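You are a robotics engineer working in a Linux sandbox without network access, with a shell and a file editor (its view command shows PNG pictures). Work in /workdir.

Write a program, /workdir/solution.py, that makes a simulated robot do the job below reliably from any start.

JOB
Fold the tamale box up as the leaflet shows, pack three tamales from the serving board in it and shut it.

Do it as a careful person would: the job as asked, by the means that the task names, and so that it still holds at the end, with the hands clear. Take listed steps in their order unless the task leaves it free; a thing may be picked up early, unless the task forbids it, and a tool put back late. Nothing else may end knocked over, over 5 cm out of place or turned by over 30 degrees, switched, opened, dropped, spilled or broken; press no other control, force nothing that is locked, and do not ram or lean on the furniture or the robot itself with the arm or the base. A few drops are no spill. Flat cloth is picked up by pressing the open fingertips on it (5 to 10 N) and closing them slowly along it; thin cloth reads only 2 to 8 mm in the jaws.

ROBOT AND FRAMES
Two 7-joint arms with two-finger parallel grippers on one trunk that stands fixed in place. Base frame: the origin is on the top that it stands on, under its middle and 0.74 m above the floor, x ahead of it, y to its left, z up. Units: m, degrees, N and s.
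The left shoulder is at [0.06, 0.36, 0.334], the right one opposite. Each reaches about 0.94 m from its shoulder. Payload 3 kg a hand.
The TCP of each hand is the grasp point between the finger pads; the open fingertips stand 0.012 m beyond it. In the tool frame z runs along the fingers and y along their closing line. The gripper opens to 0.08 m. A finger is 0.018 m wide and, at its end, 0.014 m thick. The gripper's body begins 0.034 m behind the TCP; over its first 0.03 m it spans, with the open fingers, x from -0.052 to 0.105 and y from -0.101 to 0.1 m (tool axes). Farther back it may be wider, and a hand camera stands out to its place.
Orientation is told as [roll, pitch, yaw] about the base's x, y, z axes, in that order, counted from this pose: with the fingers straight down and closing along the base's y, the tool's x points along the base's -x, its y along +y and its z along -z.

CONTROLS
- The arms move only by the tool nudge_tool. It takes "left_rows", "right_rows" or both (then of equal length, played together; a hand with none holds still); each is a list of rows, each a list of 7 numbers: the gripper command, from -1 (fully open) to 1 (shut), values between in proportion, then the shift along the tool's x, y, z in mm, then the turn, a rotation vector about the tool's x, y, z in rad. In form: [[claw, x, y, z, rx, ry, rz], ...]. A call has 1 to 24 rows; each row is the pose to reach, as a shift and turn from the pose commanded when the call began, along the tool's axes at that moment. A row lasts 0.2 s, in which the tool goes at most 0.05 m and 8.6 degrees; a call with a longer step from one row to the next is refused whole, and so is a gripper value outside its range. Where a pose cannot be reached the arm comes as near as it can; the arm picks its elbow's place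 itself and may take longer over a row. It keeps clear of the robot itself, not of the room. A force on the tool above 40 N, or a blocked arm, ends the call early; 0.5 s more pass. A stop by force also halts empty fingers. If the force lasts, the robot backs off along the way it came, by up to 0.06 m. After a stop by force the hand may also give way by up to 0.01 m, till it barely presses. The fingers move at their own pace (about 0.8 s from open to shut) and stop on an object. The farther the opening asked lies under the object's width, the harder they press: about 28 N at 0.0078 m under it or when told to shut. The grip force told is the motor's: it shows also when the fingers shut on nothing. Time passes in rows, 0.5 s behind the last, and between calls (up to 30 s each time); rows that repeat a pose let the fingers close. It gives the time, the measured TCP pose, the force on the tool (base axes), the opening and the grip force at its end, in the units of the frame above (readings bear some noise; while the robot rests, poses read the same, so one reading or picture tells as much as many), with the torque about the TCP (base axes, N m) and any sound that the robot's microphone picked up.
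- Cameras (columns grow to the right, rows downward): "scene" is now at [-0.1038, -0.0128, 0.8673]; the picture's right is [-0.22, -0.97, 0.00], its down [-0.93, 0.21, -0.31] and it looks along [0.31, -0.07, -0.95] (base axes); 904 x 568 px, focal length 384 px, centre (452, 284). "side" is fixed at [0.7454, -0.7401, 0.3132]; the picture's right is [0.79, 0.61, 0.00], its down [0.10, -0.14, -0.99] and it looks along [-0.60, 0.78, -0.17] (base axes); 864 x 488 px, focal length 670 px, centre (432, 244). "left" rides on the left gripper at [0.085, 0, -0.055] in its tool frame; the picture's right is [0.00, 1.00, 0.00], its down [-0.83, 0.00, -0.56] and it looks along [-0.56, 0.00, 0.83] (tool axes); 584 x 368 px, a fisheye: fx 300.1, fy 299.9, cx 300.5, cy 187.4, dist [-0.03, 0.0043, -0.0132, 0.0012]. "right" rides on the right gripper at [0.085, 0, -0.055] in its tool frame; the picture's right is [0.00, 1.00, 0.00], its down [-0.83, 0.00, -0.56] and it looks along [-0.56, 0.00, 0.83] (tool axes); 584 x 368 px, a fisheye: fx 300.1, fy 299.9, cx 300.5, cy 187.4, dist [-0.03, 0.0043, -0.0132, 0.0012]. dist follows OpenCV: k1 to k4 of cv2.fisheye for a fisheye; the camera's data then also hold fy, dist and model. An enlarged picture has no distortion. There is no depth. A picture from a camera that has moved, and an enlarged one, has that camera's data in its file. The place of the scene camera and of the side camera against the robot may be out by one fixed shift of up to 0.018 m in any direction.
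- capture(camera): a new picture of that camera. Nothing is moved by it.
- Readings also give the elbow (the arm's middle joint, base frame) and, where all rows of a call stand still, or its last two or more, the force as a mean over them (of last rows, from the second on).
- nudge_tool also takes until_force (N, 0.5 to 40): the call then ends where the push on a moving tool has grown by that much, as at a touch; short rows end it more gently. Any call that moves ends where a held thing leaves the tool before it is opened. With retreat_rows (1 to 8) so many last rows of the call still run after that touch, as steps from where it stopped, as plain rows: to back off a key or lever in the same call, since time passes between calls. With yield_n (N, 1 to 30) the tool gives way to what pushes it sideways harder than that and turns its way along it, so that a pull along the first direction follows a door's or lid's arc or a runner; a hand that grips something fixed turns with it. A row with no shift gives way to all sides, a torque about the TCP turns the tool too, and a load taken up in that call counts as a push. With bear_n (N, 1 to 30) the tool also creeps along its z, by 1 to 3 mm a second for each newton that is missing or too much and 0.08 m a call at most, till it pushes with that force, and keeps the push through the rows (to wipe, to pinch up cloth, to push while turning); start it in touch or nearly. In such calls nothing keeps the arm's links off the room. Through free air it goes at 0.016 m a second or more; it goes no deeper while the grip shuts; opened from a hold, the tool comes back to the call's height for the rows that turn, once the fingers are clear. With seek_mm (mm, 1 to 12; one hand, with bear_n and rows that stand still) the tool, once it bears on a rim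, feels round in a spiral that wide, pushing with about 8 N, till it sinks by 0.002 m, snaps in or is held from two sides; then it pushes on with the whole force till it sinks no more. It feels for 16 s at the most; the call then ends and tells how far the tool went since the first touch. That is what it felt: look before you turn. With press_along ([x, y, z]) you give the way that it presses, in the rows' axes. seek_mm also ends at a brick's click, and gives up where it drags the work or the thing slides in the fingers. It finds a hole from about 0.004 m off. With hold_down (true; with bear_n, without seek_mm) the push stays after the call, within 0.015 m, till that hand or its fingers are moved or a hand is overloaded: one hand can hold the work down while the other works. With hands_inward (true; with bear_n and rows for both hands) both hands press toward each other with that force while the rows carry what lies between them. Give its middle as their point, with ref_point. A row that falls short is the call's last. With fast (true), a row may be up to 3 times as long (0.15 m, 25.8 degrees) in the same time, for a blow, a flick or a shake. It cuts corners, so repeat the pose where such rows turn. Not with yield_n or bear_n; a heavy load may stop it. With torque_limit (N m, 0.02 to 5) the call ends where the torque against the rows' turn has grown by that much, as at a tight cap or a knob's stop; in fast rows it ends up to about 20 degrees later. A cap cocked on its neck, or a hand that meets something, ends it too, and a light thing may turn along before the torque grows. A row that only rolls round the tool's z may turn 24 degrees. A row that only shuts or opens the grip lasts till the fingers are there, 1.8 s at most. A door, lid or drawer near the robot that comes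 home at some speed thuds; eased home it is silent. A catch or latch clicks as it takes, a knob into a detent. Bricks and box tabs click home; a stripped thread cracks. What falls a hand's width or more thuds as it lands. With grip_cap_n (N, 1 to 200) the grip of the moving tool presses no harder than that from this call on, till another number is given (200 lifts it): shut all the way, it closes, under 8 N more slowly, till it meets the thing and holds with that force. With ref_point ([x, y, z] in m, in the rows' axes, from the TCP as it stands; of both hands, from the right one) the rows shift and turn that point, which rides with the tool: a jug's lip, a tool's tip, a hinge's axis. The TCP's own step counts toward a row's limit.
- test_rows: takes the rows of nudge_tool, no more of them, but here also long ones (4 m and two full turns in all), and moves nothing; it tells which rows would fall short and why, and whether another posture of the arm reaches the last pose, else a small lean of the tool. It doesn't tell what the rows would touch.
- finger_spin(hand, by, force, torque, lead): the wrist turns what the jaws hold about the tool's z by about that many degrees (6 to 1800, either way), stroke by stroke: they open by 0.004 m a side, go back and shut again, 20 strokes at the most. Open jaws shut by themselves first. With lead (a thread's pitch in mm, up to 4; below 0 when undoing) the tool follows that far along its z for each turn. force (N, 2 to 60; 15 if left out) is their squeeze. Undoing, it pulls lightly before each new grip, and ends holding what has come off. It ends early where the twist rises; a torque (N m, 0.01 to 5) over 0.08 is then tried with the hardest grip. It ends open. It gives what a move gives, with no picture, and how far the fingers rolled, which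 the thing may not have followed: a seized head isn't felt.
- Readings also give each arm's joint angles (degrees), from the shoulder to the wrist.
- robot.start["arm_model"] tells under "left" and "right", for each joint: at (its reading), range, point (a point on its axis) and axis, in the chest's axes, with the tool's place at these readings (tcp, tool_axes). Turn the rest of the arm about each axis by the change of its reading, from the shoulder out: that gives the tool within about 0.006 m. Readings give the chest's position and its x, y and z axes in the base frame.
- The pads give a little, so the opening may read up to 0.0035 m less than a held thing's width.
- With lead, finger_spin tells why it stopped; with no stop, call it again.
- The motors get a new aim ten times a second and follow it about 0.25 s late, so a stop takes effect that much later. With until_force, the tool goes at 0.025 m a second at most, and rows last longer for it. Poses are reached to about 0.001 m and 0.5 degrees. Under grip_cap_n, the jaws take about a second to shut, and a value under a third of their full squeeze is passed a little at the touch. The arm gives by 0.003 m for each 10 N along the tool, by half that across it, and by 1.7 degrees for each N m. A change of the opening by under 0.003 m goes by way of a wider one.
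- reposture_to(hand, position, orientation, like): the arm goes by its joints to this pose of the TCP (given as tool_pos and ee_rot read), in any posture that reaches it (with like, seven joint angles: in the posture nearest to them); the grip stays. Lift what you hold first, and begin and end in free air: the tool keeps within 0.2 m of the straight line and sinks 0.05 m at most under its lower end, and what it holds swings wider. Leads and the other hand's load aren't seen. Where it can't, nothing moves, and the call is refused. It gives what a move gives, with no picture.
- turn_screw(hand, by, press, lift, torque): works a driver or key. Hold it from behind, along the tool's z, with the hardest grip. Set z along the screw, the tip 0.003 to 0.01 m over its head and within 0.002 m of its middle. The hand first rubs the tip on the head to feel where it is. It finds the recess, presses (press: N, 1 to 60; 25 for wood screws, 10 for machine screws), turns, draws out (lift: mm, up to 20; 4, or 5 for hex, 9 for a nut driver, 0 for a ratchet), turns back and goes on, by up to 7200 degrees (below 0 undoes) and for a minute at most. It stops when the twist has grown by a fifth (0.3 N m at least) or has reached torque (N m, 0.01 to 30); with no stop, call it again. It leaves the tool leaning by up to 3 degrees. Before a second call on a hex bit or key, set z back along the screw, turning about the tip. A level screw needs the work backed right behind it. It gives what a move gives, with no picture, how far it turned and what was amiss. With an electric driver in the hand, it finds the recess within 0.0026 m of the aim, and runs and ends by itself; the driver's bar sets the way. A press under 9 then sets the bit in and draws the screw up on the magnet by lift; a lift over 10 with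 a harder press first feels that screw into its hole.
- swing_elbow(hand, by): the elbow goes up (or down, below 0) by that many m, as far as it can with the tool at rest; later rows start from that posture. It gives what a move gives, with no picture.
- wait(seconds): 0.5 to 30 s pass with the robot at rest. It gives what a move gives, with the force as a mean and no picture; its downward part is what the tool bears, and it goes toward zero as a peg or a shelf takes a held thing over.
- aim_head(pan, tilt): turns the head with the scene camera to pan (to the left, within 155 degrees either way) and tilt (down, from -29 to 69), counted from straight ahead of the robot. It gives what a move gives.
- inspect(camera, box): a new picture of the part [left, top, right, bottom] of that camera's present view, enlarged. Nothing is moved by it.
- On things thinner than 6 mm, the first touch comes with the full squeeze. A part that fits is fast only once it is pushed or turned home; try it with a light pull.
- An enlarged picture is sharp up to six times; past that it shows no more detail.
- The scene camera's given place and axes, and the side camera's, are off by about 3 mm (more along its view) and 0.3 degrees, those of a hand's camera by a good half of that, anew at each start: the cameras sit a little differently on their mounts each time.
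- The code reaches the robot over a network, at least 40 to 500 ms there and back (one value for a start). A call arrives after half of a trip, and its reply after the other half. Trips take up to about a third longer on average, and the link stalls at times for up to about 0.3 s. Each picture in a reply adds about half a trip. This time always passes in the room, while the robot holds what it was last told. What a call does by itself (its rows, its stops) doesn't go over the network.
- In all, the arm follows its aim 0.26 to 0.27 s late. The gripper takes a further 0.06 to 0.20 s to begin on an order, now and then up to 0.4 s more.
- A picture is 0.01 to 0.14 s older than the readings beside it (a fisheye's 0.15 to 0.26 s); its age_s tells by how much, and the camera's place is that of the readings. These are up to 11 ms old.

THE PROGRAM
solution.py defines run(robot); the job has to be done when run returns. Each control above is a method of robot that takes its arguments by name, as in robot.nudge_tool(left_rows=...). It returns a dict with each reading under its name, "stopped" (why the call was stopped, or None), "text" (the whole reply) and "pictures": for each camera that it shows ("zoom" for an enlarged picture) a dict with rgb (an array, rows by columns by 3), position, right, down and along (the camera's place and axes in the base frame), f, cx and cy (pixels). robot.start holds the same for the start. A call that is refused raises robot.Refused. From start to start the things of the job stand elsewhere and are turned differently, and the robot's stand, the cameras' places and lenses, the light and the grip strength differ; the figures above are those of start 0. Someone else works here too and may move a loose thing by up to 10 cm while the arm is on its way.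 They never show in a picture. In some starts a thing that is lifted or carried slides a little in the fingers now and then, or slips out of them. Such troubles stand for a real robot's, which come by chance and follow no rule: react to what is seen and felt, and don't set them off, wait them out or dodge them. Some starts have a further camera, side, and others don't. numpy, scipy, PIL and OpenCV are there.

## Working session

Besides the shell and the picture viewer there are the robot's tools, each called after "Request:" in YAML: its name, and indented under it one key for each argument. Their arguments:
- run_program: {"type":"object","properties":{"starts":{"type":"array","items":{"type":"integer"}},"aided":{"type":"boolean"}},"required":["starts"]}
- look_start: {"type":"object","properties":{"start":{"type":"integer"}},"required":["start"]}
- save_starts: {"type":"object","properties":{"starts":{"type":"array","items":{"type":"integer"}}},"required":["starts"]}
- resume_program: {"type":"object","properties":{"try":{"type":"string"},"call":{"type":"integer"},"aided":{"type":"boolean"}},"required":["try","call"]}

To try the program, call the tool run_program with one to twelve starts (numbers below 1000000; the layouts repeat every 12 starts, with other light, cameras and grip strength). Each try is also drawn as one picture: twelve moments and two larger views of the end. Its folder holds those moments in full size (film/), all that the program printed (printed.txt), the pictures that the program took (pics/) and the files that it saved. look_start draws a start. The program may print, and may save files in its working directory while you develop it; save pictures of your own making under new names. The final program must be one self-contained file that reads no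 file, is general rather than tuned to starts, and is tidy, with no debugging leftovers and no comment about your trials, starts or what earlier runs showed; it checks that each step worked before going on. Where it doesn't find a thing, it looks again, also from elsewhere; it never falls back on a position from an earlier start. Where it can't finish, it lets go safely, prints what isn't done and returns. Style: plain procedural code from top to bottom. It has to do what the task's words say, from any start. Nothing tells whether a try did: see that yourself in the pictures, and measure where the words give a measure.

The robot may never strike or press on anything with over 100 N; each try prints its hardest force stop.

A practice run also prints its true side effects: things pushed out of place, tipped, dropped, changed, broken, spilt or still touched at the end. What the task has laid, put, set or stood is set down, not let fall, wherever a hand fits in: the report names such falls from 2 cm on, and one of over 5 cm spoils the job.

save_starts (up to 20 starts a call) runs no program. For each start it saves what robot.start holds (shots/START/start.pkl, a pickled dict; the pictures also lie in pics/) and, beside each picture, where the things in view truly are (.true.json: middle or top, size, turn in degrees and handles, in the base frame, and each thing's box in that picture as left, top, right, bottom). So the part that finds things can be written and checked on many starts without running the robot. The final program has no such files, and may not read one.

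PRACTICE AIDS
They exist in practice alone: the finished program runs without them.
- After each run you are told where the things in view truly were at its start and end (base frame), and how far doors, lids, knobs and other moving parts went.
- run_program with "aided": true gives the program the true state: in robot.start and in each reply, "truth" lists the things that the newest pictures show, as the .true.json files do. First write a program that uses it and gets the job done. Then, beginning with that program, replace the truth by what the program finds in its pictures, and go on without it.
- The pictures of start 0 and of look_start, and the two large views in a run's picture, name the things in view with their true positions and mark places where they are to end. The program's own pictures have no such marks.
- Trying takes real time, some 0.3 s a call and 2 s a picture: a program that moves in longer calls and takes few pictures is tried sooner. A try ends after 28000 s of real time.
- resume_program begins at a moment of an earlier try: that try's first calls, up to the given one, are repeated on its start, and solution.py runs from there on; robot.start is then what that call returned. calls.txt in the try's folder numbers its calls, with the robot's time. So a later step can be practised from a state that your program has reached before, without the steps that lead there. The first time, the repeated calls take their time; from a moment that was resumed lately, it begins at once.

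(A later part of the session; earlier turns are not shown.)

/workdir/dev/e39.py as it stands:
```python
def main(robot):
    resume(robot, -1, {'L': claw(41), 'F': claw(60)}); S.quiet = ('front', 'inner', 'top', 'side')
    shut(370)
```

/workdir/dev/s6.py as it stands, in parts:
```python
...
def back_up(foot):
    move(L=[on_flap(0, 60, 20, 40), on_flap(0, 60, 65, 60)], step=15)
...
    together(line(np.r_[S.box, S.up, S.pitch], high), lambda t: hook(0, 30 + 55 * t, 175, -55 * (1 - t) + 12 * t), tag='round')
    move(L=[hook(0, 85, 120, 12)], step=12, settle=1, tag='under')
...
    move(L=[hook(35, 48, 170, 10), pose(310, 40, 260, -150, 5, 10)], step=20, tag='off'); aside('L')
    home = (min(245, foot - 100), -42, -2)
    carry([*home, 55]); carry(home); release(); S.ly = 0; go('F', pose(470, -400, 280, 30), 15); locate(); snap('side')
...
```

```bash
cd /workdir; sed -i "s/-55 \* (1 - t) + 12 \* t), tag='round'/-55 * (1 - t) + 28 * t), tag='round'/; s/hook(0, 85, 120, 12)/hook(0, 85, 121, 26)/" dev/s6.py; cat dev/base.py dev/ops.py dev/s[1-6].py dev/e39.py > solution.py
```

```text
(no output)
```

Request:
resume_program:
  try: "073_start7"
  call: 289
  aided: true

```text
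start 7: the program ran to its end; ended at 708 s after 24 calls; force stops 4, the hardest at 48 N; side effects: tamale box roll is still touched; tamale box lid is still touched; tamale box flap is still touched; picture: runs/074_start7/film.png
truly, at the start (base frame, m): tamale box middle [0.139, -0.133, 0.002], turned 174.0 degrees; tamale middle [0.146, 0.195, 0.022], turned -180.0 degrees; tamale box inside top [0.139, -0.135, 0.003], turned 174.0 degrees; tamale middle [0.228, 0.195, 0.022], turned -175.0 degrees; tamale middle [0.064, 0.195, 0.022], turned 175.0 degrees; box leaflet middle [0.466, -0.182, 0.133], turned -87.0 degrees; door lever middle [0.772, 0.612, 0.281], turned to -0.0 degrees (shut 0.0, open 40.0); tamale box left front ear middle [0.261, -0.045, 0.002], turned to -0.0 degrees (shut 90.0, open 0.0); serving board middle [0.146, 0.195, 0.006], turned -90.0 degrees; tamale box left side middle [0.252, -0.144, 0.002], turned to -0.0 degrees (shut 90.0, open 0.0)
truly, at the end (base frame, m): tamale box middle [0.245, 0.042, 0.002], turned -176.0 degrees; tamale middle [0.301, 0.045, 0.013], turned -175.0 degrees; tamale box inside top [0.245, 0.04, 0.003], turned -176.0 degrees; tamale middle [0.188, 0.036, 0.013], turned -176.0 degrees; tamale middle [0.244, 0.041, 0.013], turned -176.0 degrees; tamale box lid middle [0.246, 0.03, 0.086], turned to 62.2 degrees (shut 90.0, open 0.0); tamale box left lid wing middle [0.325, 0.048, 0.069], turned to 95.2 degrees (shut 90.0, open 0.0); tamale box left side middle [0.332, 0.049, 0.028], turned to 89.1 degrees (shut 90.0, open 0.0); tamale box lid flap middle [0.241, 0.101, 0.097], turned to 92.9 degrees (shut 90.0, open 0.0); tamale box left back ear middle [0.308, -0.018, 0.028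], turned to 102.0 degrees (shut 90.0, open 0.0); tamale box back wall middle [0.251, -0.031, 0.028], turned to 90.9 degrees (shut 90.0, open 0.0); tamale box wall top middle [0.24, 0.113, 0.055], turned to 83.5 degrees (shut 90.0, open 0.0); tamale box inner wall middle [0.24, 0.109, 0.029], turned to 95.6 degrees (shut 90.0, open 0.0); tamale box front wall middle [0.239, 0.116, 0.028], turned to 89.5 degrees (shut 90.0, open 0.0); tamale box right lid wing middle [0.164, 0.036, 0.069], turned to 92.3 degrees (shut 90.0, open 0.0); tamale box right back ear middle [0.192, -0.027, 0.029], turned to 102.2 degrees (shut 90.0, open 0.0)
truly, parts that move: door lever turns from 0 (shut) to 40 (open) degrees: -0 at the start, -0 to -0 on the way, -0 at the end; tamale box left front ear turns from 90 (shut) to 0 (open) degrees: -0 at the start, -0 to -0 on the way, -0 at the end; tamale box left side turns from 90 (shut) to 0 (open) degrees: -0 at the start, -0 to 89.3 on the way, 89.1 at the end; tamale box lid flap turns from 90 (shut) to 0 (open) degrees: 0.2 at the start, 0.2 to 115.1 on the way, 92.9 at the end; tamale box inner wall turns from 90 (shut) to 0 (open) degrees: 95.9 at the start, 95.6 to 96.1 on the way, 95.6 at the end; tamale box front wall turns from 90 (shut) to 0 (open) degrees: 89.5 at the start, 89.5 to 90.5 on the way, 89.5 at the end; tamale box wall top turns from 90 (shut) to 0 (open) degrees: 83.2 at the start, 83.1 to 83.5 on the way, 83.5 at the end; tamale box right lid wing turns from 90 (shut) to 0 (open) degrees: 92.3 at the start, 92.3 to 92.3 on the way, 92.3 at the end
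aside t=667 L=[83.5 235.2 269.8] e=[-0.3 0.2 -0.2] f=[0.1 0.2 0.1] q4,5=152,-19  | back=32 Fbe=99 Fwg=95 lid=3 lidflap=61 Nbe=99 Nwg=92 box=[243.0 -42.0 -2.0]
block t=676 F=[90.9 -85.1 25.2] e=[0.6 -1.3 -1.0] f=[-0.7 0.2 0.1] q4,5=155,-53  | back=32 Fbe=99 Fwg=95 lidflap=61 Nbe=99 box=[243.0 -42.0 -2.0]
behind t=681 L=[25.2 252.8 89.3] e=[0.2 -0.0 1.3] f=[0.2 -0.6 0.1] q4,5=169,-21  | back=28 Fbe=99 Fwg=95 lid=3 lidflap=68 Nwg=92 box=[243.0 -42.0 -2.0]
back90 t=687 L=[25.3 64.2 175.8] e=[0.3 0.8 0.3] f=[0.3 1.0 0.3] q4,5=162,-11  | back=89 Fbe=99 Fwg=95 lid=10 lidflap=62 Nbe=99 Nwg=92 box=[243.0 -44.0 -2.0]
lid40 t=690 L=[24.4 16.3 131.4] e=[-0.6 0.9 0.1] f=[-0.3 0.6 0.1] q4,5=158,-6  | back=91 Fbe=99 Fwg=95 lid=39 lidflap=62 Nbe=99 Nwg=92 box=[243.0 -44.0 -2.0]
   SNAP back=91 Fbe=99 Fwg=95 lid=39 lidflap=62 Nbe=99 Nwg=92 box=[243.0 -44.0 -2.0]
lid58 t=695 L=[25.7 9.1 100.0] e=[0.7 -0.2 1.1] f=[0.1 0.8 1.5] q4,5=156,-6  | back=91 Fbe=99 Fwg=95 lid=57 lidflap=62 Nbe=99 Nwg=92 box=[243.0 -44.0 -2.0]
lid68 t=697 L=[25.8 13.3 82.3] e=[0.8 -0.5 -0.3] f=[0.9 -0.9 2.3] q4,5=156,-6  | back=90 Fbe=99 Fwg=95 lid=68 lidflap=61 Nbe=99 Nwg=92 box=[243.0 -43.0 -2.0]
   SNAP back=90 Fbe=99 Fwg=95 lid=68 lidflap=61 Nbe=99 Nwg=92 box=[243.0 -43.0 -2.0]
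tuck t=700 F=[90.3 -72.0 50.0] e=[-0.0 -3.2 -2.4] f=[1.9 -8.4 -4.4] q4,5=158,-50  | back=91 Fbe=99 Fwg=95 lid=62 lidflap=93 Nbe=99 Nwg=92 box=[243.0 -43.0 -2.0]
   SNAP back=91 Fbe=99 Fwg=95 lid=62 lidflap=93 Nbe=99 Nwg=92 box=[243.0 -43.0 -2.0]
   STOP lid77 in row 6 (right hand): the force on the tool passed its limit at 48 N (the readings are from 4
   STOP lid77 in row 8 (right hand): the force on the tool passed its limit at 48 N (the readings are from 5
   STOP lid77 in row 7 (right hand): the force on the tool passed its limit at 44 N (the readings are from 7
lid77 t=708 L=[28.7 14.7 86.5] e=[0.0 0.0 0.0] f=[-0.7 3.7 6.9] q4,5=156,-7 in row 7 (right hand): the force on the tool passed its limit at 46 N (the reading | back=91 Fbe=102 Fwg=95 lid=62 lidflap=93 Nbe=102 Nwg=92 box=[245.0 -42.0 -4.0]
    L q [-14, 27, 62, 156, -7, 0, -44] elbow [254, 333, 597]
    F q [-43, 32, 59, 158, -49, 13, -26] elbow [258, -451, 577]
   SNAP back=91 Fbe=102 Fwg=95 lid=62 lidflap=93 Nbe=102 Nwg=92 box=[245.0 -42.0 -4.0]
ABORTED
```

```bash
cd /workdir; ls runs | tail -5; ls runs/074_start7 runs/074_start7/pics runs/074_start7/film; cat runs/074_start7/printed.txt | tail -60
```

```text
070_start7
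071_start7
072_start7
073_start7
074_start7
runs/074_start7:
calls.txt
film
film.png
pics
printed.txt
solution.py

runs/074_start7/film:
00_524s.png
01_555s.png
02_555s.png
03_586s.png
04_619s.png
05_619s.png
06_654s.png
07_654s.png
08_662s.png
09_697s.png
10_697s.png
11_708s.png

runs/074_start7/pics:
349_scene.json
349_scene.png
362_side.json
362_side.png
367_side.json
367_side.png
369_side.json
369_side.png
374_side.json
374_side.png
aside t=667 L=[83.5 235.2 269.8] e=[-0.3 0.2 -0.2] f=[0.1 0.2 0.1] q4,5=152,-19  | back=32 Fbe=99 Fwg=95 lid=3 lidflap=61 Nbe=99 Nwg=92 box=[243.0 -42.0 -2.0]
block t=676 F=[90.9 -85.1 25.2] e=[0.6 -1.3 -1.0] f=[-0.7 0.2 0.1] q4,5=155,-53  | back=32 Fbe=99 Fwg=95 lidflap=61 Nbe=99 box=[243.0 -42.0 -2.0]
behind t=681 L=[25.2 252.8 89.3] e=[0.2 -0.0 1.3] f=[0.2 -0.6 0.1] q4,5=169,-21  | back=28 Fbe=99 Fwg=95 lid=3 lidflap=68 Nwg=92 box=[243.0 -42.0 -2.0]
back90 t=687 L=[25.3 64.2 175.8] e=[0.3 0.8 0.3] f=[0.3 1.0 0.3] q4,5=162,-11  | back=89 Fbe=99 Fwg=95 lid=10 lidflap=62 Nbe=99 Nwg=92 box=[243.0 -44.0 -2.0]
lid40 t=690 L=[24.4 16.3 131.4] e=[-0.6 0.9 0.1] f=[-0.3 0.6 0.1] q4,5=158,-6  | back=91 Fbe=99 Fwg=95 lid=39 lidflap=62 Nbe=99 Nwg=92 box=[243.0 -44.0 -2.0]
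   SNAP back=91 Fbe=99 Fwg=95 lid=39 lidflap=62 Nbe=99 Nwg=92 box=[243.0 -44.0 -2.0]
lid58 t=695 L=[25.7 9.1 100.0] e=[0.7 -0.2 1.1] f=[0.1 0.8 1.5] q4,5=156,-6  | back=91 Fbe=99 Fwg=95 lid=57 lidflap=62 Nbe=99 Nwg=92 box=[243.0 -44.0 -2.0]
lid68 t=697 L=[25.8 13.3 82.3] e=[0.8 -0.5 -0.3] f=[0.9 -0.9 2.3] q4,5=156,-6  | back=90 Fbe=99 Fwg=95 lid=68 lidflap=61 Nbe=99 Nwg=92 box=[243.0 -43.0 -2.0]
   SNAP back=90 Fbe=99 Fwg=95 lid=68 lidflap=61 Nbe=99 Nwg=92 box=[243.0 -43.0 -2.0]
tuck t=700 F=[90.3 -72.0 50.0] e=[-0.0 -3.2 -2.4] f=[1.9 -8.4 -4.4] q4,5=158,-50  | back=91 Fbe=99 Fwg=95 lid=62 lidflap=93 Nbe=99 Nwg=92 box=[243.0 -43.0 -2.0]
   SNAP back=91 Fbe=99 Fwg=95 lid=62 lidflap=93 Nbe=99 Nwg=92 box=[243.0 -43.0 -2.0]
   STOP lid77 in row 6 (right hand): the force on the tool passed its limit at 48 N (the readings are from 4
   STOP lid77 in row 8 (right hand): the force on the tool passed its limit at 48 N (the readings are from 5
   STOP lid77 in row 7 (right hand): the force on the tool passed its limit at 44 N (the readings are from 7
lid77 t=708 L=[28.7 14.7 86.5] e=[0.0 0.0 0.0] f=[-0.7 3.7 6.9] q4,5=156,-7 in row 7 (right hand): the force on the tool passed its limit at 46 N (the reading | back=91 Fbe=102 Fwg=95 lid=62 lidflap=93 Nbe=102 Nwg=92 box=[245.0 -42.0 -4.0]
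    L q [-14, 27, 62, 156, -7, 0, -44] elbow [254, 333, 597]
    F q [-43, 32, 59, 158, -49, 13, -26] elbow [258, -451, 577]
   SNAP back=91 Fbe=102 Fwg=95 lid=62 lidflap=93 Nbe=102 Nwg=92 box=[245.0 -42.0 -4.0]
ABORTED
```

```bash
cd /workdir; cat dev/base.py; wc -l dev/*.py | tail -60
```

```text
import numpy as np, cv2, time, re
from scipy.spatial.transform import Rotation as Rot
DOWN = np.diag([-1.0, 1.0, -1.0])
X, Y, Z = np.eye(3)
OPEN, SHUT = -1.0, 1.0
class S: pass
class Abort(Exception): pass
def rot(axis, deg): return Rot.from_rotvec(np.asarray(axis, float) * np.radians(deg)).as_matrix()
def cs(a): return np.cos(np.radians(a)), np.sin(np.radians(a))
def claw(w): return float(np.clip(1 - w / 40, -1, 1))
def reading(h, name): return S.last[S.arm[h] + '_' + name]
def measured(h):
    R = S.M @ Rot.from_euler('xyz', reading(h, 'ee_rot'), degrees=True).as_matrix() @ DOWN @ S.M
    return 1000 * S.M @ reading(h, 'tool_pos'), R
def force(h):
    f = S.last.get(S.arm[h] + '_mean force', reading(h, 'wrist_force'))
    return rot(Z, -S.box[2]) @ S.M @ f
def begin(robot, m):
    S.robot = robot; S.last = robot.start; S.m = m; S.M = np.diag([1.0, m, 1.0])
    S.arm = {'L': 'left', 'F': 'right'} if m > 0 else {'L': 'right', 'F': 'left'}
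    S.cmd = {h: measured(h) for h in 'LF'}
    S.grip = {h: claw(1000 * reading(h, 'opening')) for h in 'LF'}
    S.box = np.zeros(3); S.model = getattr(S, 'model', None) or robot.start.get('arm_model') or __import__('pickle').load(open('/workdir/shots/0/start.pkl', 'rb'))['arm_model']
def pose(x, y, z, yaw=0, lx=0, ly=0, frame=(0, 0, 0)):
    F = rot(Z, frame[2])
    R = F @ rot(Y, lx) @ rot(X, -ly) @ rot(Z, yaw) @ DOWN
    return F @ [x, y, z] + [frame[0], frame[1], 0] - 12 * R[:, 2], R
S.up = S.pitch = 0
def at(x, y, z, yaw=0, lx=0, ly=0):
    p, R = pose(x, y, z, yaw, lx, ly); F = rot(Z, S.box[2]) @ rot(X, S.pitch)
    return F @ p + [S.box[0], S.box[1], S.up], F @ R
def tip(h, p=None):
    p, R = p or measured(h)
    return rot(X, -S.pitch) @ rot(Z, -S.box[2]) @ (p + 12 * R[:, 2] - [S.box[0], S.box[1], S.up])
def shifted(p, x=0, y=0, z=0): return p[0] + rot(Z, S.box[2]) @ [x, y, z], p[1]
def between(a, b, t):
    return a[0] + (b[0] - a[0]) * t, a[1] @ Rot.from_rotvec(Rot.from_matrix(a[1].T @ b[1]).as_rotvec() * t).as_matrix()
def row(base, p, g):
    turn = S.m * S.M @ Rot.from_matrix(base[1].T @ p[1]).as_rotvec()
    return [float(v) for v in (g, *(S.M @ base[1].T @ (p[0] - base[0])), *turn)]
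def steps(paths, step, turn):
    """The paths cut into rows: a list of {hand: (place, axes, claw)}."""
    rows = []; now = {h: (*S.cmd[h], S.grip[h]) for h in paths}
    for goals in zip(*paths.values()):
        goals = {h: (*goal, now[h][2])[:3] for h, goal in zip(paths, goals)}
        count = max(max(np.linalg.norm(goals[h][0] - now[h][0]) / step, np.degrees(Rot.from_matrix(now[h][1].T @ goals[h][1]).magnitude()) / turn) for h in paths)
        count = max(1, int(np.ceil(count - 1e-6)))
        rows += [{h: (*between(now[h], goals[h], (k + 1) / count), goals[h][2]) for h in paths} for k in range(count)]
        now = goals
    return rows
def play(rows, tag, **kw):
    """Returns the rows that are left after a stop."""
    done = 0
    for part in np.array_split(np.arange(len(rows)), -(-len(rows) // 24)):
        S.last = S.robot.nudge_tool(**{S.arm[h] + '_rows': [row(S.cmd[h], rows[i][h][:2], rows[i][h][2]) for i in part] for h in rows[0]}, **kw)
        short = [k for k in S.last if 'out of reach' in k]
        if short: print('   SHORT', tag, [(k[:5], S.last[k][:150]) for k in short])
        if S.last['stopped'] or short:
            k = re.search(r'row (\d+)', S.last['stopped'] or '')
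            left = rows[part[0] + max(0, min(int(k.group(1)), len(part)) - (1 if 'held thing' in S.last['stopped'] else 3)):] if k else rows[part[-1]:]
            for h in 'LF' if S.last['stopped'] else rows[0]: S.cmd[h] = measured(h)
            for h in rows[0]: S.grip[h] = left[0][h][2]
            return left
        for h, (p, R, g) in rows[part[-1]].items(): S.cmd[h], S.grip[h] = (p, R), g
    return []
def move(step=40, turn=8.0, settle=0, tag='', L=None, F=None, gentle=False, **kw):
    paths = {h: p for h, p in (('L', L), ('F', F)) if p}; aims = {h: (*S.cmd[h], S.grip[h]) for h in 'LF'}
    rows = steps(paths, step, turn); rows += rows[-1:] * settle
    for k in range(14):
        rows = play(rows, tag, **kw)
        if not rows or gentle or 'until_force' in kw: break
        why = S.last['stopped'] or ''
        if not ('held thing left' in why and k < 13 or k < 3 and step <= 10 and 'passed its limit' in why):
            show(tag, paths); posture('L'); posture('F'); S.fails = getattr(S, 'fails', 0) + 1
            if S.fails > getattr(S, 'allow', 0): raise Abort()
            return S.last
        print('   STOP', tag, S.last['stopped'][8:100], len(rows))
        rows = [{**aims, **r} for r in rows]; rows = steps({h: [rows[0][h]] for h in 'LF'}, *((step, turn) if 'held thing' in why else (2, 2))) + rows[1:] + rows[-1:]
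    if 'bear_n' in kw:
        for h in paths: S.cmd[h] = measured(h)
    show(tag, paths)
    return S.last
def grip(h, g, settle=1, **kw): return move(**{h: [(*S.cmd[h], g)]}, settle=settle, **kw)
# ---- practice helpers
def r1(v): return '[' + ' '.join(f'{x:.1f}' for x in v) + ']'
def things(): return {t['name'].replace('tamale box ', ''): t for t in S.last.get('truth', [])}
def hinges():
    near, far = ('left', 'right') if S.m > 0 else ('right', 'left')
    out = []
    for k, v in sorted(things().items()):
        if 'now' in v and abs(v['now']) > 1.5 and not any(w in k for w in getattr(S, 'quiet', ())):
            k = k.replace(near, 'N').replace(far, 'F').replace('front ear', 'fe').replace('back ear', 'be').replace('lid wing', 'wg').replace('side', 's').replace(' wall', '').replace('wall ', '').replace(' ', '')
            out.append(f"{k}={v['now']:.0f}")
    for k in ('box leaflet', 'serving board'):
        if k in things():
            c = 1000 * np.array(things()[k]['centre']); S.seen = getattr(S, 'seen', {})
            if np.abs(c - S.seen.setdefault(k, c)).max() > 1.5: out.append(f'MOVED {k} {r1(c - S.seen[k])}'); S.seen[k] = c
    b = things().get('tamale box')
    if b: out.append(f"box={r1(truepose())}" + (f" tilt={b['tilt']}" if b['tilt'] else ''))
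    return ' '.join(out)
def truepose():
    b = things()['tamale box']
    yaw = b['yaw'] if S.m > 0 else 180 - b['yaw']
    return np.array([1000 * b['centre'][0], 1000 * S.m * b['centre'][1], (yaw + 180) % 360 - 180])
def show(tag, hands):
    st = S.last['stopped'] or ''
    if getattr(S, 'verbose', 0):
        for h in hands: print(f"   {h} {[int(v) for v in measured(h)[0]]} q", [int(v) for v in reading(h, 'joint angles')])
    if (not tag or tag in ('swing', 'park')) and not st:
        text = hinges()
        if 'MOVED' in text: print('   ', S.last['t'], text)
        return
    s = f"{tag} t={S.last['t']:.0f}"
    for h in hands: s += f" {h}={r1(tip(h))} e={r1(tip(h) - tip(h, S.cmd[h]))} f={r1(force(h))} q4,5={int(reading(h, 'joint angles')[3])},{int(reading(h, 'joint angles')[4])}"
    print(s, 'touch' if 'as much as was asked' in st else st[8:90], '|', hinges())
def snap(*cams):
    for c in cams:
        try: S.last = {**S.last, 'truth': S.robot.capture(camera=c).get('truth', [])}
        except S.robot.Refused: pass
    print('   SNAP', hinges())
def reach(h, poses):
    r = S.robot.test_rows(**{S.arm[h] + '_rows': [row(S.cmd[h], p, S.grip[h]) for p in poses]})
    return r['text'][:170]
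def aided_begin(robot):
    b = [t for t in robot.start['truth'] if t['name'] == 'tamale box'][0]
    begin(robot, 1 if abs(b['yaw']) < 90 else -1)
    S.box = truepose(); hinges()
def press(h, p, newtons, tag=''):
    move(**{h: [shifted(p, z=10)]}, settle=2)
    move(**{h: [shifted(p, z=-newtons / 3.3)]}, step=2.5, settle=3, tag=tag)
import re
def first_short(h, via, poses):
    t = S.robot.test_rows(**{S.arm[h] + '_rows': [row(S.cmd[h], p, S.grip[h]) for p in via + poses]})['text']
    m = re.search(r'fall short: row ([\d, ]+) \(row \d+: ([^;]*)', t)
    if not m: return len(poses), ''
    k = [int(v) for v in m.group(1).split(',')]
    return k[0] - 1 - len(via), m.group(2).replace("the arm would meet the robot's ", '').replace(' at its end (1 is at the shoulder)', '').replace('joint ', 'j')
def posture(h): print('   ', h, 'q', [int(v) for v in reading(h, 'joint angles')], 'elbow', [int(v) for v in 1000 * S.M @ reading(h, 'elbow')])
def run(robot):
    try: main(robot)
    except Abort: snap('side'); print('ABORTED')
    except robot.Refused as e: print('REFUSED', e)
    16 dev/e1.py
    23 dev/e10.py
     9 dev/e11.py
    46 dev/e12.py
    29 dev/e13.py
     9 dev/e14.py
    13 dev/e15.py
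    11 dev/e16.py
    14 dev/e17.py
    11 dev/e18.py
    23 dev/e19.py
    36 dev/e2.py
    22 dev/e20.py
    20 dev/e21.py
    30 dev/e22.py
    18 dev/e23.py
    24 dev/e24.py
    14 dev/e25.py
     5 dev/e26.py
    14 dev/e27.py
     4 dev/e28.py
    19 dev/e29.py
    33 dev/e3.py
     3 dev/e30.py
     6 dev/e31.py
     7 dev/e32.py
     4 dev/e33.py
     3 dev/e34.py
     3 dev/e35.py
     3 dev/e36.py
     4 dev/e37.py
     3 dev/e38.py
     3 dev/e39.py
    16 dev/e4.py
    29 dev/e5.py
     6 dev/e6.py
    13 dev/e7.py
    21 dev/e8.py
    26 dev/e9.py
    77 dev/kin.py
    53 dev/lib0.py
    27 dev/lib1.py
     4 dev/m.py
   106 dev/mock.py
    11 dev/mont.py
   140 dev/ops.py
    50 dev/ops_old.py
   100 dev/ops_old2.py
    66 dev/opt.py
    10 dev/r1.py
    16 dev/r2.py
    19 dev/s1.py
     8 dev/s2.py
    35 dev/s3.py
    19 dev/s4.py
    24 dev/s5.py
    62 dev/s6.py
    18 dev/util.py
   170 dev/x.py
  1750 total
```

```bash
cd /workdir; cat dev/ops.py; cat dev/s6.py; cat dev/e39.py
```

```text
from scipy.optimize import least_squares
def chain(h, q):
    """Tool place, tool axes and the points on the joints' axes at these joint angles."""
    m = S.model['left' if h == 'L' else 'right']; R = np.eye(3); t = np.array([0, 0, 334.0]); points = []
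    for p, a, d in zip(1000 * np.array(m['point']), m['axis'], q - np.array(m['at'])):
        points.append(R @ p + t); R = R @ rot(a / np.linalg.norm(a), d); t = points[-1] - R @ p
    return R @ m['tcp'] * 1000 + t, R @ np.array(m['tool_axes']).T, points
def elbow_out(h, points):
    """How far the elbow stands off the upright plane through shoulder and wrist, in degrees, away from the mast."""
    line = points[5] - points[1]; line /= np.linalg.norm(line); arm = points[3] - points[1]
    return np.degrees(np.arctan2(arm @ np.cross(Z, line) * (1 if h == 'L' else -1), arm @ (Z - line * line[2])))
def joints_for(h, goal, out):
    side = 1 if h == 'L' else -1; p, R = goal
    def miss(q):
        a, B, points = chain(h, q)
        return np.r_[a - p, 200 * Rot.from_matrix(B @ R.T).as_rotvec(), elbow_out(h, points) - out]
    azimuth = np.degrees(np.arctan2(360 - side * p[1], p[0] - 60))
    yaw = (side * np.degrees(np.arctan2(-R[1, 0], -R[0, 0])) + 250) % 360 - 250
    q = least_squares(miss, [azimuth - 2 * out, 15 + abs(out) / 2, 2 * out, 150, -out, 30, azimuth + yaw + out], xtol=1e-5, max_nfev=60).x
    twin = np.r_[q[0] % 360 - 180, -q[1], q[2] % 360 - 180, q[3:]]
    return min(q, twin, key=lambda v: (np.abs(v[[0, 2]]).max() > 162, v[1] < 0))
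def go(h, goal, out, tag=''):
    p, R = goal; like = np.array(out, float) if np.ndim(out) else joints_for(h, goal, out)
    for k in range(2):
        try:
            S.last = S.robot.reposture_to(hand=S.arm[h], position=list(S.M @ p / 1000), like=list(like),
                                          orientation=list(Rot.from_matrix(S.M @ R @ S.M @ DOWN).as_euler('xyz', degrees=True)))
            break
        except S.robot.Refused:
            print('   REFUSED', h, [int(v) for v in reading(h, 'joint angles')], [int(v) for v in like])
            if k == 0: move(**{h: [goal]}, step=25, turn=6, settle=1)
    S.cmd[h] = goal; show(tag, h)
    if S.last['stopped']: raise Abort()
    miss = np.abs(like - reading(h, 'joint angles')).max()
    if miss > 15: print('   POSTURE', [int(v) for v in like], [int(v) for v in reading(h, 'joint angles')])
def locate():
    S.last = S.robot.wait(seconds=0.5); S.box = truepose()
def lift(h, dz=60):
    move(**{h: [shifted(S.cmd[h], z=z) for z in (2.5, 5, 7.5, 10, 14, 20, dz)]}, step=20)
PARK = {'L': (350, 170, 320, -60), 'F': (330, -170, 220, 45)}
def park(*hands, via=()):
    move(**{h: list(via) + [pose(*PARK[h])] for h in hands}, settle=1, tag='park')
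def spot(x, y):
    """The place on the flat blank (box frame) nearest to a place on the table."""
    p = (rot(Z, -S.box[2]) @ [x - S.box[0], y - S.box[1], 0])[:2]
    return min((np.clip(p, lo, hi) for lo, hi in (([-100, -65], [100, 65]), ([-50, -125], [50, 200]))), key=lambda q: np.hypot(*(q - p)))
def slide(goal, x, y, yaw):
    start = S.box
    move(F=[(*at(x, y, 75, yaw), OPEN), at(x, y, 13, yaw)], step=25, settle=2)
    move(F=[at(x, y, 0, yaw)], step=2.5, settle=3, tag='press')
    move(F=[pose(x, y, 0, yaw, frame=start + t * (goal - start)) for t in np.linspace(0, 1, 5)[1:]], step=4.5, turn=3, settle=2, tag='slide')
    lift('F', 75); locate()
def fetch(goal):
    for k in range(5):
        miss = np.array(goal) - S.box
        if np.hypot(*miss[:2]) < 9 and abs(miss[2]) < 4: return
        slide(S.box + 1.1 * miss, *spot(170, 70), 20 - S.box[2] - miss[2] / 2)
def against(point, normals, yaw, lx=0, ly=0):
    """Pose whose shut fingertips touch the planes through a point (box frame)."""
    R = pose(0, 0, 0, yaw, lx, ly)[1]; point = np.array(point, float)
    for n in normals:
        v = -R.T @ n
        point = point + n * (5.5 * abs(v[0]) + 14 * abs(v[1]) - 3.5 * v[2] + 3.5 * np.hypot(v[0], v[2]))
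    return at(*point, yaw, lx, ly)
def other(h): return 'F' if h == 'L' else 'L'
def rest_on(h, x, y, *hand):
    move(**{h: [against([x, y, 12], [Z], *hand)]}, step=25, settle=2)
    move(**{h: [against([x, y, 2], [Z], *hand)]}, step=2.5, settle=1)
def bear(h, newtons=23):
    for k in range(3):
        miss = newtons - force(h)[2]
        if abs(miss) < 3 or (k and hasattr(S, 'mock')): break
        move(**{h: [shifted(S.cmd[h], z=-np.clip(miss / 3, -3, 7.5))]}, step=2.5, settle=3, tag='bear')
def raise_flap(h, hinge, u, width, hand0, hand1, push, final=92, over=0, far=None):
    go = lambda path, **kw: move(**{h: path}, **kw)
    hinge = np.array([*hinge, 0.0]); hand0 = np.array(hand0, float); hand1 = np.array(hand1, float)
    edge = lambda out, z: against(hinge + u * out + Z * z, [u, Z], *(hand0 + (hand1 - hand0) * np.clip(1 - out / (width - 6), 0, 1)))
    height = lambda: (tip(h) - tip(h, edge(width, 0)))[2]
    go([edge(width + 5, 12)], step=18, settle=1)
    go([edge(width + 5, 3)], step=3, settle=2)
    offset = height() - 3
    go([edge(width + 5, -0.6 - offset)], step=0.6, settle=2, tag='land', gentle=True)
    bear(other(h))
    low = 0.7 - min(offset, 1.0) * 0.5
    out = width - push / 3
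    go([edge(width + 5, low), edge(width + 5, low), edge(out, low)], step=1.0, settle=3, tag='push')
    for k in range(3):
        miss = push - u @ force(h)
        if miss < 1.5 or hasattr(S, 'mock'): break
        out -= min(miss / 2.2, 4)
        go([edge(out, low)], step=1.2, settle=2, tag='push')
    off = 0 if hasattr(S, 'mock') else u @ (tip(h) - tip(h, edge(width, 0))) + 0.5
    S.box[:2] += (rot(Z, S.box[2]) @ u * off)[:2]; out -= off
    arc = lambda a: edge(out - width * (1 - cs(a)[0]) - a / 18, low + (width - 4) * cs(a)[1])
    go([arc(a) for a in np.arange(3, 58, 3)], settle=1, tag='arc')
    go([edge(width * 0.9, width * 0.85), edge(width + 3, width * 0.55), edge(width + 3, 6)], step=6, settle=1, tag='drop')
    face = lambda a: edge(0.55 * width / np.tan(np.radians(a)), 0.55 * width)
    go([edge(width * 0.88, 7), edge(width * 0.72, width * 0.385), edge(width * 0.5, width * 0.52), face(75), face(final)], step=4, settle=2, tag='up')
    if over:
        def lie(a, r=width - 15):
            c, n = cs(a); return against(hinge + u * (r * c + 1.5 * n) + Z * (1.5 + r * n - 1.5 * c), [u * n - Z * c], *hand1)
        go([lie(a, width - 15 + (far or 0) * t) for t, a in zip(np.linspace(0, 1, 5), np.linspace(128, over, 5))], step=2.5, settle=2, tag='over')
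        if far is not None: go([shifted(S.cmd[h], z=-4)], step=1.5, settle=2, tag='flat')
        go([lie(a) for a in (140, 120, 100, 80, 65)] + [edge(0.5 * width, width + 25)], step=8, settle=1, tag='back'); return
    go([edge(0.2 * width, 0.62 * width), edge(0.75 * width, width), edge(0.8 * width, width + 25)], step=8, settle=1, tag='back')
S.ly = 0
def wall_pose(s, y, r, lean, yaw, out=0, ly=0):
    ly = ly + S.ly
    c, n = cs(lean)
    return at(s * (86.5 + out - r * n), y, 1.5 + r * c, yaw, -s * lean, ly)
def pinch(h, s, y, yaw, psi, lean=0, out=8, width=64, r=20, enter=None, via=(0, 0, 0)):
    enter = y if enter is None else enter
    grip(h, claw(width), 0); go(h, shifted(wall_pose(s, enter, 80, lean, yaw, out, -8), *via), psi)
    if any(via): move(**{h: [wall_pose(s, enter, 70, lean, yaw, out, 0)]}, step=14)
    move(**{h: [wall_pose(s, enter, r + 8, lean, yaw, out, -4), wall_pose(s, y, r, lean, yaw, out)]}, step=14, settle=1)
    move(**{h: [(*wall_pose(s, y, r, lean, yaw, out * (1 - t)), claw(width * (1 - t))) for t in np.linspace(0, 1, 8)[1:]]}, step=10, settle=4, tag='pinch')
    S.hold = (h, s, y, yaw, r); S.lean = lean
def tilt(lean):
    h, s, y, yaw, r = S.hold
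    move(**{h: [wall_pose(s, y, r, a, yaw) for a in np.linspace(S.lean, lean, 8)[1:]]}, settle=2, tag='lean'); S.lean = lean
def carry(goal, lean=None):
    h, s, y, yaw, r = S.hold; start = np.r_[S.box, S.up, S.pitch]; path = []; lean = S.lean if lean is None else lean; goal = (*goal, 0, 0)[:5]
    for t in np.linspace(0, 1, 7)[1:]:
        now = start + t * (np.array(goal) - start); S.box, S.up, S.pitch = now[:3], now[3], now[4]; path.append(wall_pose(s, y, r, S.lean + t * (lean - S.lean), yaw))
    move(**{h: path}, step=10, turn=4, settle=2, tag='carry'); S.lean = lean
def release():
    h, s, y, yaw, r = S.hold
    move(**{h: [(*wall_pose(s, y, r, S.lean, yaw, 10 * t), claw(60 * t)) for t in (0.25, 0.5, 0.75, 1)]}, settle=2)
    move(**{h: [wall_pose(s, y, 85, S.lean, yaw, 10)]}, step=15, tag='release')
def fold_ear(h, s, e, start, hand, out, final=112, width=40):
    def post(x, y, z):
        p, R = at(s * x, e * y, z, *hand); across = rot(Z, S.box[2]) @ X
        return p - s * np.sign(R[:, 1] @ across) * R[:, 1] * (width / 2 + 7), R
    arc = lambda a: post(86.5 - min(42, 57 - a / 8) * cs(a)[1], 71 + min(42, 57 - a / 8) * cs(a)[0], 18 + min(a, 90) / 5)
    grip(h, claw(width), 0); go(h, post(start, 108, 90), out); move(**{h: [post(start, 108, 14)]}, step=15)
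    move(**{h: [arc(a) for a in np.arange(0, 61, 15)]}, step=6, tag='ear60')
    move(**{h: [arc(a) for a in np.linspace(75, final, 7)]}, step=7, settle=2, tag='earmax')
    move(**{h: [arc(a) for a in np.linspace(final, final * 0.55 - 25, 5)[1:]] + [shifted(arc(final * 0.55 - 35), z=65)]}, step=14, tag='earoff')
def resume(robot, m, grips):
    begin(robot, m); S.grip = grips; locate(); hinges()
def on_lid(back, lid, s, x, yaw, lx, ly):
    """Pose whose shut fingers touch the lid from behind, their ends s from its hinge."""
    c, n = cs(back + lid); normal = np.array([0, n, -c])
    if back + lid > 90 - ly: return against(np.array([x, *lid_point(back, lid, s)]) + 1.5 * normal, [normal], yaw, lx, ly)
    c, n = cs(90 - ly); normal = np.array([0, n, -c])
    return against(np.array([x, *lid_point(back, lid, 137)]) + 1.5 * normal - (137 - s) * np.array([0, c, n]), [normal], yaw, lx, ly)
def tipped(x, y, yaw, pitch):
    """The tray's pose when it is tipped up on its front edge."""
    c, n = cs(pitch); return np.array([*(np.array([x, y, 0]) - rot(Z, yaw) @ Y * 75.5 * (1 - c))[:2], yaw, 75.5 * n, pitch])
def place(state): S.box, S.up, S.pitch = np.array(state[:3], float), state[3], state[4]
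def together(states, lid_hand, **kw):
    h, s, y, yaw, r = S.hold; F = []; L = []
    for t, state in zip(np.linspace(0, 1, len(states) + 1)[1:], states):
        place(state); F.append(wall_pose(s, y, r, 0, yaw)); L.append(lid_hand(t))
    move(F=F, L=L, step=10, turn=3, settle=2, **kw)
def hook(back, lean, s, below=0, x=-55, w=76):
    c, n = cs(back); p, R = at(x, *(lid_point(back, 0, s) + (1.5 + below) * np.array([n, -c])), -180, -12 * cs(back)[1], lean)
    return p + R[:, 1] * w / 2, R, claw(w)
def line(a, b, count=8): return [np.add(a, t * np.subtract(b, a)) for t in np.linspace(0, 1, count + 1)[1:]]
def back_up(foot):
    move(L=[on_flap(0, 60, 20, 40), on_flap(0, 60, 65, 60)], step=15)
    high, low = (340, -310, 20, 110, 42), (350, -270, 20, 70, 0)
    together(line(np.r_[S.box, S.up, S.pitch], high), lambda t: hook(0, 30 + 55 * t, 175, -55 * (1 - t) + 28 * t), tag='round')
    move(L=[hook(0, 85, 121, 26)], step=12, settle=1, tag='under')
    together(line(high, low, 14), lambda t: hook(-4 + 97 * t, 85 - 48 * t, 120 - 4 * t), tag='back90'); snap('side')
    move(L=[hook(93 - 58 * t, 37 + 11 * t, 116 + 4 * t) for t in np.linspace(0, 1, 8)[1:]], step=14, turn=4, tag='let')
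    move(L=[hook(35, 48, 170, 10), pose(310, 40, 260, -150, 5, 10)], step=20, tag='off'); aside('L')
    home = (min(245, foot - 100), -42, -2)
    carry([*home, 55]); carry(home); release(); S.ly = 0; go('F', pose(470, -400, 280, 30), 15); locate(); snap('side')
def tamales():
    found = [(1000 * S.M @ t['centre'], (S.m * t['yaw'] + 90) % 180 - 90) for t in S.robot.capture(camera='scene')['truth'] if t['name'] == 'tamale']
    return sorted(found, key=lambda t: -t[0][0])
def pack(foot):
    for k, ((x, y, z), yaw) in enumerate(tamales()):
        if k == 2:
            move(L=[(*at(0, 3, 130, -90), SHUT), at(0, 3, 40, -90)], step=25); move(L=[at(0, 3, 9, -90)], step=6, settle=1)
            move(L=[(*at(0, 3, 9, -90), claw(w)) for w in (8, 16, 24, 32, 37, 41)], settle=3, tag='spread'); move(L=[(*at(0, 3, 9, -90), claw(36)), at(0, 3, 130, -90)], step=25)
        grip('L', claw(58), 0); go('L', pose(x, y, 130, yaw - 90, 0, 7), 10)
        move(L=[pose(x, y, 45, yaw - 90, 0, 7)], step=25); move(L=[pose(x, y, 18, yaw - 90, 0, 7)], step=8, settle=1)
        grip('L', claw(24), 4, tag='take'); print(reading('L', 'opening'))
        move(L=[pose(x, y, 130, yaw - 90, 0, 7)], step=20, settle=5, tag='lifted'); print(reading('L', 'opening'))
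        slot = (37, -37, 0)[k]
        move(L=[at(slot, 3, 130, -90, 0, 7)], step=25); move(L=[at(slot, 3, 30, -90, 0, 7)], step=20); move(L=[at(slot, 3, 9.5, -90, 0, 7)], step=5, settle=2, tag='laid')
        grip('L', claw(41), 3); move(L=[at(slot, 3, 130, -90, 0, 7)], step=20, tag='up')
    print([(r1(rot(Z, -S.box[2]) @ (p - [*S.box[:2], 0])), a) for p, a in tamales()])
def shut(foot):
    hand = lambda back, lid, s, lx, ly: on_lid(back, lid, s, 25, -95, lx, ly)
    def front(y, z, ly):
        p, R = against([45, y, z], [-Y], 92, 10, ly); return p - R[:, 1] * 46, R
    aside('L'); grip('L', SHUT, 0); grip('F', claw(78), 0); locate()
    go('F', front(-86, 90, -8), 30); move(F=[front(-84, 34, -8), front(-76.5, 34, -8)], step=10, settle=1, tag='block')
    go('L', shifted(hand(28, 0, 136, 22, 12), y=10, z=60), 35); move(L=[hand(28, 0, 136, 22, 12)], step=12, tag='behind')
    move(L=[hand(28 + 63 * t, 8 * t, 136 - 16 * min(1, 1.5 * t), 22 - 8 * t, 12 + 12 * min(1, 2 * t)) for t in np.linspace(0, 1, 9)[1:]], step=10, settle=1, tag='back90')
    move(L=[hand(91, 8 + 32 * t, 120 - 25 * t, 14 - 4 * t, 24) for t in np.linspace(0, 1, 6)[1:]], step=8, settle=1, tag='lid40'); snap('side')
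    move(F=[front(-100, 40, -12), front(-112, 60, -16)], step=10)
    move(L=[hand(91, 40 + 18 * t, 95 - 18 * t, 10, 24) for t in np.linspace(0, 1, 4)[1:]], step=5, settle=1, tag='lid58')
    move(L=[hand(91, 58 + 10 * t, 77 - 12 * t, 10, 24) for t in np.linspace(0, 1, 4)[1:]], step=4, settle=1, tag='lid68'); snap('side')
    move(F=[front(-62, 60, -16)], step=5, settle=2, tag='tuck'); snap('side')
    move(L=[hand(91, 68 + 9 * t, 65, 10, 24) for t in np.linspace(0, 1, 4)[1:]], step=3, settle=1, tag='lid77')
    move(F=[front(-100, 65, -16), front(-105, 120, -12)], step=10, tag='away'); snap('side')
    move(L=[hand(90, 77 + 14 * t, 65, 10, 24) for t in np.linspace(0, 1, 4)[1:]], step=3, settle=3, tag='lid91'); heard(); snap('side')
    lift('L', 70); heard(); S.last = S.robot.wait(seconds=5); snap('side')
def main(robot):
    resume(robot, -1, {'L': claw(41), 'F': claw(60)}); S.quiet = ('front', 'inner', 'top', 'side')
    shut(370)
```

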